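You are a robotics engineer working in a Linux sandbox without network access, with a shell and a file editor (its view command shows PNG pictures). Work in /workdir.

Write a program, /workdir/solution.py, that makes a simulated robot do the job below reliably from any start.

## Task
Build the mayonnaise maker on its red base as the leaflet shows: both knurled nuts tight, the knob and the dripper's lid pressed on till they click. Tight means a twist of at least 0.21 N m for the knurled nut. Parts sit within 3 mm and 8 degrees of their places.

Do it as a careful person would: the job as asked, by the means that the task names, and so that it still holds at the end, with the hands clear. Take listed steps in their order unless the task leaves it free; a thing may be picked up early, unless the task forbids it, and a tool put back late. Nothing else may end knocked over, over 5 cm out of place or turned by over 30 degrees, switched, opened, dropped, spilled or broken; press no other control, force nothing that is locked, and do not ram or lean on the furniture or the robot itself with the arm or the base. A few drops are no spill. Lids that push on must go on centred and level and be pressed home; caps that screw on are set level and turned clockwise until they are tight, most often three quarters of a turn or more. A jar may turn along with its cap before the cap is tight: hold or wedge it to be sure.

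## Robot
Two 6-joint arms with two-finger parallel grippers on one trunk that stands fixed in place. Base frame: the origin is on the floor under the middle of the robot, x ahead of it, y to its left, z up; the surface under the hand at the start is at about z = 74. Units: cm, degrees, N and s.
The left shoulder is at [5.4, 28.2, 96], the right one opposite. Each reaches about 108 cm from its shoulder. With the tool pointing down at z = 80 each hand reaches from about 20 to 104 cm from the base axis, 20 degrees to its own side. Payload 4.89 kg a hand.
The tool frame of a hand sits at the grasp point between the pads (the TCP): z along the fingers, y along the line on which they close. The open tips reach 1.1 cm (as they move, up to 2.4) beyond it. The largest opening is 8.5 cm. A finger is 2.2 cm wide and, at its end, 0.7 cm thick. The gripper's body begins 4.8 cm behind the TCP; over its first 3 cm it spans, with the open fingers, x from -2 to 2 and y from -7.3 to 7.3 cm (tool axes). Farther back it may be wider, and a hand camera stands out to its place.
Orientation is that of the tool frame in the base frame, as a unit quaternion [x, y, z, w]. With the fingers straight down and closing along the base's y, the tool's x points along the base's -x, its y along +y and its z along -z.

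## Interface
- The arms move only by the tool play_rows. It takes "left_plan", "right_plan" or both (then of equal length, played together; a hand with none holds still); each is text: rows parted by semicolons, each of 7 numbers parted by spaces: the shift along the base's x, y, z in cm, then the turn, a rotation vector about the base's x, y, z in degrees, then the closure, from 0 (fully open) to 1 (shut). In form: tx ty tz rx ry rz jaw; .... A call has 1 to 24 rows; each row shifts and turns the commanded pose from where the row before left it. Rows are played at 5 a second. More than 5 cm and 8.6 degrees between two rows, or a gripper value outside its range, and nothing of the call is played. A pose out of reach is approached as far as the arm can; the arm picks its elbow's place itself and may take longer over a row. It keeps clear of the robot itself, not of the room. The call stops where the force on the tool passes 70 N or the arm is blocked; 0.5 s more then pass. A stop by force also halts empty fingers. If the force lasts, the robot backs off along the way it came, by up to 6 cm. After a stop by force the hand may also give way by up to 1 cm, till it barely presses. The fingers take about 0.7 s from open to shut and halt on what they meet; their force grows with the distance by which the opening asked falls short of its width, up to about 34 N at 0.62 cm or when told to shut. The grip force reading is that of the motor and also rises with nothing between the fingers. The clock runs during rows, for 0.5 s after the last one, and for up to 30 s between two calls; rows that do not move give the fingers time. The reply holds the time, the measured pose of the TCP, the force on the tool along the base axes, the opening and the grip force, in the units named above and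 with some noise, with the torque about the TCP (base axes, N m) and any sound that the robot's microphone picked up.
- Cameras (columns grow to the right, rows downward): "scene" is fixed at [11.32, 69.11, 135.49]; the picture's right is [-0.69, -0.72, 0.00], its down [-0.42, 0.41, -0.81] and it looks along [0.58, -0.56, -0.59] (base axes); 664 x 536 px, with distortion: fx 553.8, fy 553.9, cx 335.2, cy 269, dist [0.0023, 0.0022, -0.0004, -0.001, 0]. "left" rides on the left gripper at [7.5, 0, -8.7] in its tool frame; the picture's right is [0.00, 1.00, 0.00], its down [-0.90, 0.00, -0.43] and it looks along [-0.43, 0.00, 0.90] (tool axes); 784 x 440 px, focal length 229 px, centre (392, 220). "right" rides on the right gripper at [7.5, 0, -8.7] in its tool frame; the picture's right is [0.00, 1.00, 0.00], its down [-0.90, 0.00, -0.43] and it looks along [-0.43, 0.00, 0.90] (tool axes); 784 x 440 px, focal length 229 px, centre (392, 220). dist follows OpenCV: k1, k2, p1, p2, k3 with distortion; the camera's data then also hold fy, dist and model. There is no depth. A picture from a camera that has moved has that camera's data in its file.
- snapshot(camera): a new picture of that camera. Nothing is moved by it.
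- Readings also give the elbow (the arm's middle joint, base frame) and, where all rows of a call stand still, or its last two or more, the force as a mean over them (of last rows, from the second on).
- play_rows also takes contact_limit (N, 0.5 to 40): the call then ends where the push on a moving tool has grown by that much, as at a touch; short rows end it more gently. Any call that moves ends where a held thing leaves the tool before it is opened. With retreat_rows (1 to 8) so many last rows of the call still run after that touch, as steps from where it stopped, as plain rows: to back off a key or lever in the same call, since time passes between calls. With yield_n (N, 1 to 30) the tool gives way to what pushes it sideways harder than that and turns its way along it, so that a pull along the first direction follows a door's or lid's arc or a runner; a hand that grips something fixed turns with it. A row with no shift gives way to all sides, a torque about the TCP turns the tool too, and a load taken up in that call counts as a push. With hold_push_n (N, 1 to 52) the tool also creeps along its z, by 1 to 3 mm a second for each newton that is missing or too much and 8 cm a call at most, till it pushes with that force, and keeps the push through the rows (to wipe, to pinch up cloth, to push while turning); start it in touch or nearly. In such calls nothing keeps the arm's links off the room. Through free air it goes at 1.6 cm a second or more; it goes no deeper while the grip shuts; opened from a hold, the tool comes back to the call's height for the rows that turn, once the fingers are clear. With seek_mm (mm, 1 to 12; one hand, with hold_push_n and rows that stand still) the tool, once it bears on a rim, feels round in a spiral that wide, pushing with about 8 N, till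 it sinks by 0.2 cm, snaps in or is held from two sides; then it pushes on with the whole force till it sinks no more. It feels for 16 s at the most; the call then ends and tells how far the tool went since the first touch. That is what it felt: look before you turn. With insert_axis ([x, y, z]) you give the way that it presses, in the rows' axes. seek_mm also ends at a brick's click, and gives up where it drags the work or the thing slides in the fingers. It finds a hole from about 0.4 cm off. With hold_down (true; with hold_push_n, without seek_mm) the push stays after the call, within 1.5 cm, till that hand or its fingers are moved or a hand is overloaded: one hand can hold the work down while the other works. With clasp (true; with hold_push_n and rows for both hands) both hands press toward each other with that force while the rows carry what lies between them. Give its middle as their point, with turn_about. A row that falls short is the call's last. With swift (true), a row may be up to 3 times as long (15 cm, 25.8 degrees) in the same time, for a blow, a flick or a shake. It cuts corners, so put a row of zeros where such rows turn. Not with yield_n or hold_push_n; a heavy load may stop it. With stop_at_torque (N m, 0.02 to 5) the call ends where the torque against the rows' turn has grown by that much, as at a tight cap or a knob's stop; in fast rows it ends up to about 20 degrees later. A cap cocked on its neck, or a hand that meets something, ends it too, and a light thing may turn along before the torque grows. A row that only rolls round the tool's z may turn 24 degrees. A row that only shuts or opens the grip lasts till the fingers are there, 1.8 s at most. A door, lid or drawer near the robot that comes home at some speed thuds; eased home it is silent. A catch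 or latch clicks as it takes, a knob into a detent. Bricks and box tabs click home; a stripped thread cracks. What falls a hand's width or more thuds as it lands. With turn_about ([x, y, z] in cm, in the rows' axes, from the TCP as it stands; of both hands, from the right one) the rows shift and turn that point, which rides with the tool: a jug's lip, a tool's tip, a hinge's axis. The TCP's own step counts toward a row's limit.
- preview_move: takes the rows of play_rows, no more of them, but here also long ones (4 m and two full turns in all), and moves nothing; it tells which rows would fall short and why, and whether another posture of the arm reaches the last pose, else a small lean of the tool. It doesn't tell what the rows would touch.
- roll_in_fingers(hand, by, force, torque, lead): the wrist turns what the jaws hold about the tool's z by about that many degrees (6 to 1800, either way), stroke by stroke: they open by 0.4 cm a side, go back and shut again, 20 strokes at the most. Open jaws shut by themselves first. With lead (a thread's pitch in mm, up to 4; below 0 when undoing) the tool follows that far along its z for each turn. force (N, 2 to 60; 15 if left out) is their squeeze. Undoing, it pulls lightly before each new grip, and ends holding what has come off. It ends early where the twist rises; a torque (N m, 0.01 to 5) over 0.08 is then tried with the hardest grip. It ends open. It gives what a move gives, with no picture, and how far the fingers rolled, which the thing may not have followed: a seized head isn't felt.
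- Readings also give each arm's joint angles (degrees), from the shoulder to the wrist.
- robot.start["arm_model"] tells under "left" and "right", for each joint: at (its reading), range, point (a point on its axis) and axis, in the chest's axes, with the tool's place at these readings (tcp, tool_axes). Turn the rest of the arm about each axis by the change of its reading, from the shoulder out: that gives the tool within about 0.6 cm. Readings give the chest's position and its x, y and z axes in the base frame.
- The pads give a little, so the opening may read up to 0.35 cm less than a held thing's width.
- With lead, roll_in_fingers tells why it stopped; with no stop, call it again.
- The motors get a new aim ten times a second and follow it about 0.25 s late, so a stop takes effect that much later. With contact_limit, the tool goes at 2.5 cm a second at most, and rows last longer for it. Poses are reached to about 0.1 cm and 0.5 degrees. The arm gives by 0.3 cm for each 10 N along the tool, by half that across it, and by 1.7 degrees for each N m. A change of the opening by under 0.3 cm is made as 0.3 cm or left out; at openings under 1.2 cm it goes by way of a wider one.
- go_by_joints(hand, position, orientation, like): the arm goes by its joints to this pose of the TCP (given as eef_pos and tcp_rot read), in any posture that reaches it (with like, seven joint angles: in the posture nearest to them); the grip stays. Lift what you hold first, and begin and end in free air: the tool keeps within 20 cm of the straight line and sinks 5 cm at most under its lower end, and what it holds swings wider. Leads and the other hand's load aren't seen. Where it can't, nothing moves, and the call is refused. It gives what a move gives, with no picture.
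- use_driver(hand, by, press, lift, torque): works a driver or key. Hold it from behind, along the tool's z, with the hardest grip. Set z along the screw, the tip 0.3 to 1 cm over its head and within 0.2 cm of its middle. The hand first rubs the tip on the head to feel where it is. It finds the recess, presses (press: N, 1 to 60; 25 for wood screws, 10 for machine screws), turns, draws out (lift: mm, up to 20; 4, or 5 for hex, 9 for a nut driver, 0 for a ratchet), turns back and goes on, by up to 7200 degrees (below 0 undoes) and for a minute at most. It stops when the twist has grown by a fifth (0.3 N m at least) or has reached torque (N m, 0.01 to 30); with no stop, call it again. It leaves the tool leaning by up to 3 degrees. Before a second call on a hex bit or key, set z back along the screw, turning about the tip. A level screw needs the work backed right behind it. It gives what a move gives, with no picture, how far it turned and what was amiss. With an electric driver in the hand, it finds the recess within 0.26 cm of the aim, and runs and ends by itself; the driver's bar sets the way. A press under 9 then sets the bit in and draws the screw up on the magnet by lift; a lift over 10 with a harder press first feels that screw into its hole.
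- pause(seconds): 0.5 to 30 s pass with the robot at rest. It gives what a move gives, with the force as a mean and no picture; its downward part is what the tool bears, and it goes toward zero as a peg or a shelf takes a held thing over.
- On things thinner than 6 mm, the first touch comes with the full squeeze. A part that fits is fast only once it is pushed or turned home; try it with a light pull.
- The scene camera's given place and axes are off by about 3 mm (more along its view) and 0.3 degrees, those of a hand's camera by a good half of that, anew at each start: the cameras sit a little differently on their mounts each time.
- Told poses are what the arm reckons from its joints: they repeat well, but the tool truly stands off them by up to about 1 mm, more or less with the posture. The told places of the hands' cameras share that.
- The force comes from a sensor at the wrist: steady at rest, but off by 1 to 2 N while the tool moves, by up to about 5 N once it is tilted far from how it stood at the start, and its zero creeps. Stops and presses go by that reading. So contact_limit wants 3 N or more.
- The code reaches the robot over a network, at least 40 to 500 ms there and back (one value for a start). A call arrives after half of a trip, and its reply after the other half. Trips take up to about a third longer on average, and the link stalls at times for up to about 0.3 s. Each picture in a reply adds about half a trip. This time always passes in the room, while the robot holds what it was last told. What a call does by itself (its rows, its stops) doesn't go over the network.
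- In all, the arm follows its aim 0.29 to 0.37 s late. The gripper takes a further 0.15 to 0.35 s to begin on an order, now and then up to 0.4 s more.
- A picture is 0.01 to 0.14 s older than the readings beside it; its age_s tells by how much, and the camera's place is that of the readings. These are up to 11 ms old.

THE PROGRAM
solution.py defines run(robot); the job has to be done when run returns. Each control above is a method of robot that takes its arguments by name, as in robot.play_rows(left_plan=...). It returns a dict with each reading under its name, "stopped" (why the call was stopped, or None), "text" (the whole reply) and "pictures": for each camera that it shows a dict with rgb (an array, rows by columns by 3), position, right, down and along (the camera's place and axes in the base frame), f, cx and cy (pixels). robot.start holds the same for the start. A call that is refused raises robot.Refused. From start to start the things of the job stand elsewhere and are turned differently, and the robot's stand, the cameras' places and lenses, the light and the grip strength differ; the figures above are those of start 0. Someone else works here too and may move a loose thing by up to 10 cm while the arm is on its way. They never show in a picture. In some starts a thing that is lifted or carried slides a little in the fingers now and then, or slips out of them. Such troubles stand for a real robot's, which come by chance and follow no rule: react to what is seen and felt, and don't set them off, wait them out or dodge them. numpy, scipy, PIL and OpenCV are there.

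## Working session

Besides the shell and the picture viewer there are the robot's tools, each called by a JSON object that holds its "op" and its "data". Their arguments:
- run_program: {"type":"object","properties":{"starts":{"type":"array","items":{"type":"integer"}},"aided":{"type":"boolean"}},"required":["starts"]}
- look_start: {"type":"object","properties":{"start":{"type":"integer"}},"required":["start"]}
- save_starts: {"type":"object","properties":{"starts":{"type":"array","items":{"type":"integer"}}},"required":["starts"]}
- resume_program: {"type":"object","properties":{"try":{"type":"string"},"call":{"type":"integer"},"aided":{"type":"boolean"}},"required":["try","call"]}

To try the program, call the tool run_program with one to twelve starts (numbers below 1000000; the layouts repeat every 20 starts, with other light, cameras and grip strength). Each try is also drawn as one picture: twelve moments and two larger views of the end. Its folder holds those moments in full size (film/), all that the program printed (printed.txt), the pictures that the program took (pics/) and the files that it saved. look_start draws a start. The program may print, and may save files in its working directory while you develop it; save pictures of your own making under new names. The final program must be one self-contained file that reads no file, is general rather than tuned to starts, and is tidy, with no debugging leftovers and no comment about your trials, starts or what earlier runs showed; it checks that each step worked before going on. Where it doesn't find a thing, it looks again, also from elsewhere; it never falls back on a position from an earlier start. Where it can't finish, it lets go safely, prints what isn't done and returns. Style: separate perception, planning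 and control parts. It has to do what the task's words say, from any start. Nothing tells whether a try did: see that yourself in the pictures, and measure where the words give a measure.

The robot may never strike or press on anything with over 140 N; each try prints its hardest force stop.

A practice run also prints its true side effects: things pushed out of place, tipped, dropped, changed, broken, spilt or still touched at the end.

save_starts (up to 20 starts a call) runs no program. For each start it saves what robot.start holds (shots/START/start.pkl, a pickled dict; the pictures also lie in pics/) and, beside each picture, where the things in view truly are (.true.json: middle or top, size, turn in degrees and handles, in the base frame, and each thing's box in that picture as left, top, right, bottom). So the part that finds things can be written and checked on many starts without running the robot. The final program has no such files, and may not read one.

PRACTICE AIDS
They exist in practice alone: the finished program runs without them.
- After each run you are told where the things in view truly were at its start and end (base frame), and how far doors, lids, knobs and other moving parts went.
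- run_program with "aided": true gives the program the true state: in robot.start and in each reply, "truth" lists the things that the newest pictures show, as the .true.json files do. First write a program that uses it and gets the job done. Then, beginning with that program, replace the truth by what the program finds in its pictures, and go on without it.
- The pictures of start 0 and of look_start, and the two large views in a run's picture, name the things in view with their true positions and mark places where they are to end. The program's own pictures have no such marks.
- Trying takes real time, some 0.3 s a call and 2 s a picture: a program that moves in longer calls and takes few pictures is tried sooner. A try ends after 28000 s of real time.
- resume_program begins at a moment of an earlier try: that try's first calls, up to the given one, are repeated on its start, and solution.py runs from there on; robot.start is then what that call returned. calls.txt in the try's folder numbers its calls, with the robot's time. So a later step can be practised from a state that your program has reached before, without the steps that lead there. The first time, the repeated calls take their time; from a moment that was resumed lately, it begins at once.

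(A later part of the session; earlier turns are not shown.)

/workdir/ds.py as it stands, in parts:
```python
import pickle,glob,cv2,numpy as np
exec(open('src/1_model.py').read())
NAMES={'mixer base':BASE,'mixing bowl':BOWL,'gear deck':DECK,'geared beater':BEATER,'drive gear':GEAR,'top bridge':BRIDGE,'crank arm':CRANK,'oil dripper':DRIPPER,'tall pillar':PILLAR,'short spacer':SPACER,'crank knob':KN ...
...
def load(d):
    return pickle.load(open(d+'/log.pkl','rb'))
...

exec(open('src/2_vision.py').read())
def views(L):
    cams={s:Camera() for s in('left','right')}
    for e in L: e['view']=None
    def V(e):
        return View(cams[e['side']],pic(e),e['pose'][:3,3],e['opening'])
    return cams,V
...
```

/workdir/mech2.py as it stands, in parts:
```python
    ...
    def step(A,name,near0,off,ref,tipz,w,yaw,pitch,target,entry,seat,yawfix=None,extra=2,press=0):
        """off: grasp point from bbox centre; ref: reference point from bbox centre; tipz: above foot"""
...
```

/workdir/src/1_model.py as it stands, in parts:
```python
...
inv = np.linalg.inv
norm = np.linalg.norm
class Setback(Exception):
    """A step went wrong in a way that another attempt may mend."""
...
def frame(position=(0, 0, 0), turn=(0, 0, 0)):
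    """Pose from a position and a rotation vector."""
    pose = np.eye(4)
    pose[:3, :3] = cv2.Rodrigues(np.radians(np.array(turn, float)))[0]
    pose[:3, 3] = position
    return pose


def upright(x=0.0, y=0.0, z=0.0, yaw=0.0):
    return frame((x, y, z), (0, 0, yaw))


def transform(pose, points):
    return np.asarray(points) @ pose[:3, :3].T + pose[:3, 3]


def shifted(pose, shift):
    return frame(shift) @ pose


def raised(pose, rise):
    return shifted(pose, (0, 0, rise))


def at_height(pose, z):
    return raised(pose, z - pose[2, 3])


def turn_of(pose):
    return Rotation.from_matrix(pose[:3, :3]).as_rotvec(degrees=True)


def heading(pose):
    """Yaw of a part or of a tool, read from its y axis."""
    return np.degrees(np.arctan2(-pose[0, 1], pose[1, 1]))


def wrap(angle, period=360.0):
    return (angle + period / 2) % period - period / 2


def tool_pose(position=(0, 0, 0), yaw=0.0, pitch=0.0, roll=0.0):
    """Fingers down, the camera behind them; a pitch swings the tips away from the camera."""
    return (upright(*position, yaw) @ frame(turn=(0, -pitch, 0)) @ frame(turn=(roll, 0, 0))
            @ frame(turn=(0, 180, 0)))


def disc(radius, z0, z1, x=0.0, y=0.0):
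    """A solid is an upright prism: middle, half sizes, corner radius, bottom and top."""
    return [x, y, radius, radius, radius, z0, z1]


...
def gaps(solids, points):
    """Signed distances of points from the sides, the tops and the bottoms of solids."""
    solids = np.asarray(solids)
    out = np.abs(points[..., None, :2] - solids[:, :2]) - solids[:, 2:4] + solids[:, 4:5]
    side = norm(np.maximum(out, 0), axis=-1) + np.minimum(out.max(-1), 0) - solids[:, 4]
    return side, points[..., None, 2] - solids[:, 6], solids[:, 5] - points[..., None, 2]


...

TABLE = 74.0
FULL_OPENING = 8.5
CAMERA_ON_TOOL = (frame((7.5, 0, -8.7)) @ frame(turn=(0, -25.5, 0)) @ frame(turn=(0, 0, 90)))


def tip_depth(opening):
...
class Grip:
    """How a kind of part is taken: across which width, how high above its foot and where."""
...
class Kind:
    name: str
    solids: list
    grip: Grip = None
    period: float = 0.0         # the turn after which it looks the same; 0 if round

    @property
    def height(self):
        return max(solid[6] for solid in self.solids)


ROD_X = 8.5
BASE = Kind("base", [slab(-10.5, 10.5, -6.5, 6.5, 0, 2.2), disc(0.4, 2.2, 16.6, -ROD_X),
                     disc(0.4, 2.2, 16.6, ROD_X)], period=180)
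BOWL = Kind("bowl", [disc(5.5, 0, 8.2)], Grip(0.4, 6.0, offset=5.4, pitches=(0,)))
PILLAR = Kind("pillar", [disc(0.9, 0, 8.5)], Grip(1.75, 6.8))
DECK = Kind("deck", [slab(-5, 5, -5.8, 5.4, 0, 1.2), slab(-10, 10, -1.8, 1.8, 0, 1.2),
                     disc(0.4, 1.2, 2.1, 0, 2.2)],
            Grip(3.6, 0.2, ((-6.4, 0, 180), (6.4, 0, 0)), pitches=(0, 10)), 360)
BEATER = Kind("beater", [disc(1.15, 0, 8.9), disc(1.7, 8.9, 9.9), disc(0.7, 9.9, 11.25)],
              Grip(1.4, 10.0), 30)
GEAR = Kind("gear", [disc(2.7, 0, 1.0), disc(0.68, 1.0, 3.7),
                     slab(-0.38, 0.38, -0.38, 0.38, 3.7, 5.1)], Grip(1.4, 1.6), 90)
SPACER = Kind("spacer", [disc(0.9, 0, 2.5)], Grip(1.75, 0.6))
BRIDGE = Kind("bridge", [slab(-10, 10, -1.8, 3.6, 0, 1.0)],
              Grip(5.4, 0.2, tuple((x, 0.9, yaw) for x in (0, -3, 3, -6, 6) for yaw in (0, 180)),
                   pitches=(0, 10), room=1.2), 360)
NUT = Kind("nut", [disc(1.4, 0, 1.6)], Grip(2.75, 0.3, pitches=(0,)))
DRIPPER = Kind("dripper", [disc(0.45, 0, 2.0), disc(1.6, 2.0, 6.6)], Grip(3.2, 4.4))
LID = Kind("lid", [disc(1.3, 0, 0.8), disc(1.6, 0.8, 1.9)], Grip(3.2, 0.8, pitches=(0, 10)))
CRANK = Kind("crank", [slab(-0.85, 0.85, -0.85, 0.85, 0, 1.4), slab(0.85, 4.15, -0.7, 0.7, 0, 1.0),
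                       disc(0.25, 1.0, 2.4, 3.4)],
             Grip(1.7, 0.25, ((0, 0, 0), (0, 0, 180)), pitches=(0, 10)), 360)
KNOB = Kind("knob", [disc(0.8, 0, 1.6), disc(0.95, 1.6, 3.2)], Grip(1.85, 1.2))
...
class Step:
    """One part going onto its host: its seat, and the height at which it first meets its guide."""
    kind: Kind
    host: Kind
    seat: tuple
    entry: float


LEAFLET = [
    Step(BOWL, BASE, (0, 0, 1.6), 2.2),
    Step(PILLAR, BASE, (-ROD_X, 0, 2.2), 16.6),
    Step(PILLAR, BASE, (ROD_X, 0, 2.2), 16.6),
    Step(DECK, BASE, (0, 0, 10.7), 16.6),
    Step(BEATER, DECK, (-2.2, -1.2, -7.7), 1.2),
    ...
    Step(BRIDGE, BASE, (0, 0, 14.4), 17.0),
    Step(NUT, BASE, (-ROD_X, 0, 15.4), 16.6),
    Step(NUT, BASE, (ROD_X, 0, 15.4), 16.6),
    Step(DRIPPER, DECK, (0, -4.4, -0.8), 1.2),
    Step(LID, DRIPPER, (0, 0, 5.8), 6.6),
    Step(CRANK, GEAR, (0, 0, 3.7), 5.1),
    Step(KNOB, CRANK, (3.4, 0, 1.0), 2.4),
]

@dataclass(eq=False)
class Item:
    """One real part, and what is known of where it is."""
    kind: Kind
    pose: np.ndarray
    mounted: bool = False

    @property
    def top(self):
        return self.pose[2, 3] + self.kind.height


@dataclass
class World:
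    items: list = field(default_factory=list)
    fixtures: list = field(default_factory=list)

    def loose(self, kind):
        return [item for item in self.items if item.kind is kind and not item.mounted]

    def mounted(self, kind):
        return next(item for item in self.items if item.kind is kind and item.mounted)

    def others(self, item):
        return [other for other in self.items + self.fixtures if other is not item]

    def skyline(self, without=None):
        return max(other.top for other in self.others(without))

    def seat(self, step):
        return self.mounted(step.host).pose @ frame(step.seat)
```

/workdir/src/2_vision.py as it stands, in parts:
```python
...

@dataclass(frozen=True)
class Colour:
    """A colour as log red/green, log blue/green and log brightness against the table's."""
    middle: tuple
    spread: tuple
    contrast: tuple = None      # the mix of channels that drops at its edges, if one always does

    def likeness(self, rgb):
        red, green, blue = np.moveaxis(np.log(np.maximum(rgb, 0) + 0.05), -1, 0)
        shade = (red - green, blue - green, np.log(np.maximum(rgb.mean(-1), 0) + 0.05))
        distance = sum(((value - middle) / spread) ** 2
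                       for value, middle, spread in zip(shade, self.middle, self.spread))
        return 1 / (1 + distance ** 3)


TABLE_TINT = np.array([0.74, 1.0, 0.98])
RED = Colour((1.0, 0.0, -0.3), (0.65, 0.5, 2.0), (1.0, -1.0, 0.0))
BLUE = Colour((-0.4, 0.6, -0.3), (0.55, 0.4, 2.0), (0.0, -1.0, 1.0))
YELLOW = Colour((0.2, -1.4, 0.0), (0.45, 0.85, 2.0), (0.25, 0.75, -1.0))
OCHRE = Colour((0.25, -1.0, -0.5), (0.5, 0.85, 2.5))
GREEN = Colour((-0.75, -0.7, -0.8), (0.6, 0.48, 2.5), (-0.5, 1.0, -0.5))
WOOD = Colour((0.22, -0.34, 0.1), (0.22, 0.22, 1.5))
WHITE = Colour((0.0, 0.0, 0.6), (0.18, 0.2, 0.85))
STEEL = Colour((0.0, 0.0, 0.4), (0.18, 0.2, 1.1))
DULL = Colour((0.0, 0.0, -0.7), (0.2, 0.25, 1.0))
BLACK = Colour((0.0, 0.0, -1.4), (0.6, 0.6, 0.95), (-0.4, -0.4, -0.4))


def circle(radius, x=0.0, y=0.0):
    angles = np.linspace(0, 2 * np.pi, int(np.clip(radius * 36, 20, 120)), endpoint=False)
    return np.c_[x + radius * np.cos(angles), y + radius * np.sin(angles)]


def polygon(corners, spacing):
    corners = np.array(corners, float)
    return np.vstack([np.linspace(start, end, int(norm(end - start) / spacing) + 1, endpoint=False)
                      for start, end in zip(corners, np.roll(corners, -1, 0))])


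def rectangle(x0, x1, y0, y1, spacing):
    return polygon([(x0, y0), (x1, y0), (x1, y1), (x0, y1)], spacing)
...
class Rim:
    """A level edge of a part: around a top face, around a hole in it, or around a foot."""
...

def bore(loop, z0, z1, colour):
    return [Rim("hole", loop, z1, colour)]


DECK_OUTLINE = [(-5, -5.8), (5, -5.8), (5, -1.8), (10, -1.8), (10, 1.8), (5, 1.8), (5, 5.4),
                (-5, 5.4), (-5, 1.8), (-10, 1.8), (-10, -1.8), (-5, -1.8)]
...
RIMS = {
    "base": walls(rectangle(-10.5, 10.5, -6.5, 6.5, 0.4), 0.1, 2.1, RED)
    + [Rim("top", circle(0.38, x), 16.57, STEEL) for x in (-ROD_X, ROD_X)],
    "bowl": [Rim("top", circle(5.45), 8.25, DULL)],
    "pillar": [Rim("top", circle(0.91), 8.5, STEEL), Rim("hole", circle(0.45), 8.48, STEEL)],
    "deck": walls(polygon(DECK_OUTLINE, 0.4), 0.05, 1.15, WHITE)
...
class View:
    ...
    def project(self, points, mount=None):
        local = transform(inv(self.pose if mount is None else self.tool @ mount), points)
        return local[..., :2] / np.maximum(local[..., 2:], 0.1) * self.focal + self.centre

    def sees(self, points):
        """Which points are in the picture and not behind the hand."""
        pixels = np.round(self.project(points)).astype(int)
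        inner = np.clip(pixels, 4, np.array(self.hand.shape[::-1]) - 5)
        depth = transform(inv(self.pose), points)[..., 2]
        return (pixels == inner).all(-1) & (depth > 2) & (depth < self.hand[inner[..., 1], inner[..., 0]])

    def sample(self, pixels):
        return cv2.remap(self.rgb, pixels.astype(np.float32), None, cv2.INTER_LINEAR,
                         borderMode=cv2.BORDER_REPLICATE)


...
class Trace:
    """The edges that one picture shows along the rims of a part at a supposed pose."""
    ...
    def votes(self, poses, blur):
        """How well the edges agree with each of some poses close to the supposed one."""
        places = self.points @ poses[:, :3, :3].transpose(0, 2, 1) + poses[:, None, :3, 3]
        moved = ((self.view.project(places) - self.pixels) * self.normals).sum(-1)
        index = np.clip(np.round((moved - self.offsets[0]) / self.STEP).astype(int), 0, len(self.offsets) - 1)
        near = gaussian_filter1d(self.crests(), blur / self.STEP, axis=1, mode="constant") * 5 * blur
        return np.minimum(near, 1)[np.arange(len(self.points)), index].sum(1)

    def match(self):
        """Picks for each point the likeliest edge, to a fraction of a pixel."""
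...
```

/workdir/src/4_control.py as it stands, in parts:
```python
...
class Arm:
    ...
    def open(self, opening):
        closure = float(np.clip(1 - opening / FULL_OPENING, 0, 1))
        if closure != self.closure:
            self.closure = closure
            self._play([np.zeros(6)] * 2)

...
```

```bash
cd /workdir && python3 - <<'E'
import re
s=open('src/2_vision.py').read()
s=re.sub(r'Rim\("foot", circle\(1.15\), [0-9.]+, YELLOW\)','Rim("foot", circle(1.15), 7.68, YELLOW)',s)
s=s.replace('''def bore(loop, z0, z1, colour):
    return [Rim("hole", loop, z1, colour)]


''','')
a=s.index('@dataclass\nclass Fit:');s=s[:a]+'''@dataclass
class Fit:
    pose: np.ndarray
    support: float              # the share of the visible rims that edges bear out, in the worst view
    count: int                  # the number of visible points in all views


EDGE_NOISE = 0.5
FEW_POINTS = 15
SCATTER = np.vstack([np.zeros(6), np.random.default_rng(0).uniform(-2, 2, (1500, 6))])


def scattered(pose, spread):
    """Many poses around one, within twice the spreads of its own shifts and turns."""
    changes = np.tile(np.eye(4), (len(SCATTER), 1, 1))
    changes[:, :3, 3] = SCATTER[:, :3] * spread[:3]
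    changes[:, :3, :3] = Rotation.from_rotvec(SCATTER[:, 3:] * spread[3:], degrees=True).as_matrix()
    return pose @ changes


def vote(kind, guess, views, spread):
    """The pose around a guess that most edges agree with, and their share."""
    poses = scattered(guess, spread)
    votes, count = np.zeros(len(poses)), FEW_POINTS
    for view in views:
        marks = transform_all(poses[:60], RIMS[kind.name][0].points[::8])
        strays = norm(view.project(marks) - view.project(marks[0]), axis=-1)[:, view.sees(marks[0])]
        reach = min(strays.max(initial=0.0), 30.0) + 2
        trace = Trace(view, kind, guess, reach)
        votes, count = votes + trace.votes(poses, 0.5 + reach / 12), count + len(trace.points)
    return poses[votes.argmax()], votes.max() / count


def settle(traces, misses, state):
    """Least squares that stray edges do not pull on; the state is in units of its spreads."""
    weight = np.concatenate([trace.weight for trace in traces])

    def costs(state):
        scaled = np.concatenate(misses(state)) / EDGE_NOISE
        return np.r_[np.sign(scaled) * np.sqrt(weight * np.log1p(scaled ** 2)), state]

    return least_squares(costs, state, method="lm", max_nfev=200).x


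def rate(pose, traces, misses):
    shares = [np.mean(trace.weight * (np.abs(miss) < 0.9))
              for trace, miss in zip(traces, misses) if len(miss) >= FEW_POINTS]
    return Fit(pose, min(shares, default=0.0), sum(len(miss) for miss in misses))


def fit(kind, guesses, views, spread, blockers=()):
    """Moves the best of some guesses onto the edges in some views."""
    spread = np.array(spread, float)
    polls = [vote(kind, guess, views, spread) for guess in guesses]
    best = int(np.argmax([share for _, share in polls]))
    change = inv(guesses[best]) @ vote(kind, polls[best][0], views, spread / 3)[0]
    state = np.r_[change[:3, 3] / spread[:3], turn_of(change) / spread[3:], 0.0]

    def pose_of(state):
        return guesses[best] @ frame(*(state[:6] * spread).reshape(2, 3))

    def misses(state):
        swell = 0.25 * state[6]
        return [trace.misses(pose_of(state)) - swell for trace in traces]

    for reach in (3, 2, 2):
        pose = pose_of(state)
        traces = [Trace(view, kind, pose, reach, [Item(kind, pose), *blockers]).match() for view in views]
        state = settle(traces, misses, state)
    return rate(pose_of(state), traces, misses(state))


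def calibrate(camera, base, views):
    """Finds how a camera sits on its tool, and with it the base, from views of the base."""
    spread = np.array([0.15, 0.15, 0.25, 0.2, 0.2, 0.2, 1.0, 1.0, 0.05, 2.0, 0.3])

    def poses(state):
        values = state * spread
        return frame(values[:3]) @ CAMERA_ON_TOOL @ frame(turn=values[3:6]), base @ upright(*values[6:10])

    def misses(state):
        mount, pose = poses(state)
        return [trace.misses(pose, mount) - state[10] * spread[10] for trace in traces]

    state = np.zeros(len(spread))
    for reach in (8, 4, 2):
        camera.mount, pose = poses(state)
        traces = [Trace(view, BASE, pose, reach, [Item(BASE, pose)]).match() for view in views]
        state = settle(traces, misses, state)
    camera.mount, pose = poses(state)
    return rate(pose, traces, misses(state))


# Spreads of a part's shifts (x, y, z) and turns (about x, y, z) from where it is expected.
ROUGH = (0.25, 0.25, 0.06, 0.01, 0.01, 2.0)
CLOSE = (0.1, 0.1, 0.12, 0.01, 0.01, 1.5)
LEANING = (0.1, 0.1, 0.12, 2.5, 2.5, 1.5)
GRIPPED = (0.1, 0.1, 0.02, 0.05, 0.05, 1.5)
SLID = (0.03, 0.03, 0.2, 0.1, 0.1, 0.5)
TWISTED = (0.2, 0.2, 0.3, 3.0, 3.0, 3.0)
SURE = 0.35


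def measure(item, views, spread, blockers=()):
    """Fits an item near its known pose; a cog is tried at every turn."""
    period = item.kind.period
    yaws = sorted(np.arange(-period / 2, period / 2, 3.0), key=abs) if 0 < period <= 90 else [0]
    near = [other for other in blockers if norm(other.pose[:2, 3] - item.pose[:2, 3]) < 20]
    return fit(item.kind, [item.pose @ upright(yaw=yaw) for yaw in yaws], views, spread, near)


def measure_held(kind, pose, view):
    """Fits a part in the fingers, which may have slid down from the pose it had in them."""
    guesses = [raised(pose, -slide) for slide in (0.0, 0.5, 1.0, 1.5, 2.0, -0.5)]
    slid = fit(kind, guesses, [view], SLID)
    if slid.support > 0.55:
        return slid
    twisted = fit(kind, guesses, [view], TWISTED)
    return twisted if twisted.support > max(slid.support + 0.25, 0.55) else slid


# ======================================================================================
# Perception: searching the table
# ======================================================================================

CELL = 0.2
WORKPLACE = ((25.0, 98.0), (-45.0, 58.0))
SEARCH_ORDER = (BRIDGE, DECK, BOWL, GEAR, BEATER, DRIPPER, PILLAR, NUT, LID, CRANK, SPACER, KNOB)


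def template(kind, yaw):
    """Weights that reward a part's colour on its top face, and punish it around it and in its holes."""
    rims = [rim for rim in RIMS[kind.name] if rim.role != "foot" and abs(rim.z - RIMS[kind.name][0].z) < 0.5]
    half = int((max(norm(rim.loop, axis=1).max() for rim in rims) + 1.2) / CELL)
    faces = {role: np.zeros((2 * half + 1, 2 * half + 1), np.uint8) for role in ("top", "hole")}
    for rim in rims:
        corners = transform(upright(yaw=yaw), rim.points)[:, 1::-1] / CELL + half
        cv2.fillPoly(faces[rim.role], [np.round(corners * 16).astype(np.int32)], 1, shift=4)
    inside, holes = faces["top"] > faces["hole"], cv2.erode(faces["hole"], np.ones((2, 2)))
    away = cv2.distanceTransform(1 - faces["top"], cv2.DIST_L2, 3) * CELL
    around = (away > 0.25) & (away < 1.0)
    return inside / inside.sum() - 0.8 * around / around.sum() - 0.4 * holes / max(holes.sum(), 1)


def likeness_from_above(colour, points, views):
    """How much some points have a colour; the views that look straight down on them count most."""
    total, weights = 0.0, 1e-3
    for view in views:
        rays = view.pose[:3, 3] - points
        weight = view.sees(points) * (rays[..., 2] / norm(rays, axis=-1)) ** 6
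        total, weights = total + weight * colour.likeness(view.sample(view.project(points))), weights + weight
    return total / weights


def candidates(kind, views, foot):
    """Scores and poses at which the top face of a part seems to be, if its foot is at a height."""
    face = RIMS[kind.name][0]
    xs, ys = (np.arange(*span, CELL) for span in WORKPLACE)
    grid = np.dstack([*np.meshgrid(xs, ys, indexing="ij"), np.full((len(xs), len(ys)), foot + face.z)])
    likeness = likeness_from_above(face.colour, grid, views).astype(np.float32)
    yaws = np.arange(0, kind.period, 4) if kind.keyed and kind is not GEAR else np.zeros(1)
    scores = np.array([cv2.filter2D(likeness, -1, template(kind, yaw)) for yaw in yaws])
    best = scores.max(0)
    peaks = np.argwhere((best >= cv2.dilate(best, np.ones((11, 11)))) & (best > 0.25))
    return [(best[i, j], upright(xs[i], ys[j], foot, yaws[scores[:, i, j].argmax()]))
            for i, j in sorted(peaks, key=lambda peak: -best[tuple(peak)])[:8]]


def views_of(item, views):
    """The two views that look most steeply down on an item."""
    top = transform(item.pose, [(0, 0, RIMS[item.kind.name][0].z)])
    return sorted((view for view in views if view.sees(top)[0]),
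                  key=lambda view: norm(view.pose[:2, 3] - top[0, :2]))[:2]


def rough_fit(item, views, others):
    chosen = views_of(item, views)
    return measure(item, chosen, ROUGH, others) if chosen else Fit(item.pose, 0.0, 0)


def overlaps(item, other):
    middle = transform(inv(other.pose) @ item.pose, [(0, 0, item.kind.height / 2)])
    beside, above, below = gaps(other.kind.solids, middle)
    return bool((np.maximum(beside, np.maximum(above, below) - item.kind.height / 2 + 0.3) < 0.2).any())


def search(kind, views, known):
    """The likeliest part of a kind that is not one of the known items, or None."""
    best, most = None, 1.0
    for foot in {TABLE + kind.stored, TABLE}:
        for score, pose in candidates(kind, views, foot):
            item = Item(kind, pose)
            if score + 1.0 < most or any(overlaps(item, other) for other in known):
                continue
            ground = transform(pose, np.c_[circle(1.9), np.zeros(len(circle(1.9)))])[None]
            if foot == TABLE + TRAY and likeness_from_above(WOOD, ground, views).mean() < 0.25:
                continue
            found = rough_fit(item, views, known)
            if found.support > SURE and score + found.support > most:
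                best, most = Item(kind, found.pose), score + found.support
    return best


def find_base(world, views):
    """Puts the base into the world, or moves it and all that is built on it to where it is now."""
    built = [item for item in world.items if item.mounted]
    if built and rough_fit(built[0], views, built[1:]).support > 0.5:
        return
    base = search(BASE, views, [])
    if base is None:
        raise Setback("the base is not to be seen")
    facing = heading(built[0].pose) if built else BASE_FACING
    pose = turned_toward(base.pose, facing, BASE.period)
    if built:
        world.move_built(pose)
    else:
        world.items.append(Item(BASE, pose, mounted=True))


def take_stock(world, views):
    """Keeps the loose parts that are still where they were, and searches for the others."""
    find_base(world, views)
    earlier, world.items = world.items, [item for item in world.items if item.mounted]
    for item in earlier:
        if not item.mounted:
            found = rough_fit(item, views, [other for other in earlier if other is not item])
            if found.support > 0.55:
                item.pose = found.pose
                world.items.append(item)
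    for kind in SEARCH_ORDER:
        while world.lacks(kind) and (item := search(kind, views, world.items)):
            world.add(item)
'''
s=s.replace("places = self.points @ poses[:, :3, :3].transpose(0, 2, 1) + poses[:, None, :3, 3]\n        moved = ((self.view.project(places)","moved = ((self.view.project(transform_all(poses, self.points))")
open('src/2_vision.py','w').write(s)

s=open('src/1_model.py').read()
s=s.replace('''def shifted(pose''','''def transform_all(poses, points):
    return points @ poses[:, :3, :3].transpose(0, 2, 1) + poses[:, None, :3, 3]


def shifted(pose''')
s=s.replace('''def tool_pose(''','''def turned_toward(pose, yaw, period):
    """The pose turned about its own axis by whole periods, as near to a yaw as that goes."""
    turn = wrap(yaw - heading(pose))
    return pose @ upright(yaw=turn - wrap(turn, period) if period else turn)


def tool_pose(''')
s=s.replace("TABLE = 74.0\n","TABLE = 74.0\nTRAY = 1.2\nRACK = 10.0\nBASE_FACING = -90.0             # the leaflet shows the maker with its dripper toward the builder\n")
s=s.replace('''    period: float = 0.0         # the turn after which it looks the same; 0 if round
''','''    period: float = 0.0         # the turn after which it looks the same; 0 if round
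    stored: float = 0.0         # the height of its foot in the tray or the rack
''')
s=s.replace('''        return max(solid[6] for solid in self.solids)
''','''        return max(solid[6] for solid in self.solids)

    @property
    def keyed(self):
        """Whether it matters how it is turned."""
        return self.period >= 90
''')
s=s.replace("@dataclass\nclass Kind","@dataclass(eq=False)\nclass Kind").replace("@dataclass\nclass Step","@dataclass(eq=False)\nclass Step")
s=s.replace("Grip(1.75, 6.8))","Grip(1.75, 6.8), stored=TRAY)").replace("Grip(1.4, 10.0), 30)","Grip(1.4, 10.0), 30, stored=1.1)").replace("Grip(1.75, 0.6))","Grip(1.75, 0.6), stored=TRAY)")
s=s.replace("Grip(2.75, 0.3, pitches=(0,)))","Grip(2.75, 0.3, pitches=(0,)), stored=TRAY)").replace("Grip(3.2, 4.4))","Grip(3.2, 4.4), stored=8.0)")
s=s.replace('''

@dataclass(eq=False)
class Step''','''
PEG = Kind("peg", [disc(0.3, 0, 3.2)])
RACK_TOP = Kind("rack", [disc(4.0, 0, RACK)])
HOLDERS = {PILLAR: PEG, SPACER: PEG, BEATER: RACK_TOP, DRIPPER: RACK_TOP}


@dataclass(eq=False)
class Step''')
s=s.replace('''    seat: tuple
    entry: float
''','''    seat: tuple
    entry: float
    proud: float = 0.0          # how far above its seat it stays till it is screwed or pressed home
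''')
s=s.replace("15.4), 16.6)","15.4), 16.6, 0.7)").replace("5.8), 6.6)","5.8), 6.6, 0.1)").replace("1.0), 2.4)","1.0), 2.4, 0.15)")
a=s.index('@dataclass(eq=False)\nclass Item');s=s[:a]+'''@dataclass(eq=False)
class Item:
    """One real part, and what is known of where it is."""
    kind: Kind
    pose: np.ndarray
    mounted: bool = False
    bad_grasps: list = field(default_factory=list)

    @property
    def top(self):
        return self.pose[2, 3] + self.kind.height


@dataclass
class World:
    items: list = field(default_factory=list)
    fixtures: list = field(default_factory=list)

    def add(self, item):
        self.items.append(item)
        if item.kind in HOLDERS and item.pose[2, 3] > TABLE + 0.5:
            self.fixtures.append(Item(HOLDERS[item.kind], at_height(item.pose, TABLE)))

    def lacks(self, kind):
        return sum(step.kind is kind for step in LEAFLET) > sum(item.kind is kind for item in self.items)

    def loose(self, kind):
        return [item for item in self.items if item.kind is kind and not item.mounted]

    def mounted(self, kind):
        return next(item for item in self.items if item.kind is kind and item.mounted)

    def others(self, item):
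        return [other for other in self.items if other is not item]

    def obstacles(self, item):
        return self.others(item) + self.fixtures

    def skyline(self, without=None):
        return max((other.top for other in self.obstacles(without)), default=TABLE + BASE.height)

    def move_built(self, base_pose):
        change = base_pose @ inv(self.mounted(BASE).pose)
        for item in self.items:
            if item.mounted:
                item.pose = change @ item.pose

    def seat(self, step):
        """The level pose in which a part ends, straight under the mouth of its guide."""
        host = self.mounted(step.host).pose
        mouth = transform(host, (*step.seat[:2], step.entry))
        return upright(*mouth[:2], transform(host, step.seat)[2], heading(host))

'''
open('src/1_model.py','w').write(s)
E
python3 - <<'E'
import pickle,glob,collections,numpy as np
W=collections.defaultdict(list)
for d in glob.glob('/workdir/runs/013_*'):
    for e in pickle.load(open(d+'/log.pkl','rb')):
        if e['tag'] in('gripped','lifted','over'): W[e['kind']].append(e['opening'])
for k,v in W.items(): print(k,min(v),max(v))
E
grep -h -A1 -E "twist|pressed" runs/013_*/printed.txt | head -12; grep -h "roll_in" runs/013_start23/calls.txt | head -3 | cut -c1-400; grep -n "roll_in" -r runs/010_start0/printed.txt | head -3
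```

```text
bowl 0.36 0.49
pillar 1.63 1.82
deck 3.6 3.6
beater 1.35 1.39
gear 1.35 1.39
spacer 1.71 1.82
bridge 5.39 5.41
nut 2.67 2.81
dripper 3.07 3.2
lid 3.16 3.2
crank 1.68 1.72
knob 1.88 1.88
  twist 11 [0.24, 0.19, 0.17, 0.22, 0.18, 0.11, 0.1, 0.14, 0.08, -0.03, 0.19, 0.2] foot 89.48986910016211
  done [-0.   -0.15  0.  ] yaw -39 tilt 0
--
  pressed 18 ['heard: snap']
== crank left t 853.5 pitch 0 yaw -82 -> -85 at 
--
  pressed 12 ['heard: snap']
heard ['heard: snap', 'heard: snap']
--
  twist 11 [0.06, 0.08, 0.14, 0.2, 0.27, 0.38, 0.26, 0.37, 0.34, 0.19, 0.19, 0.24] foot 89.2401141255627
  done [0. 0. 0.] yaw -26 tilt 0
--
395 621.9 s roll_in_fingers
396 687.6 s roll_in_fingers
397 724.1 s roll_in_fingers
```

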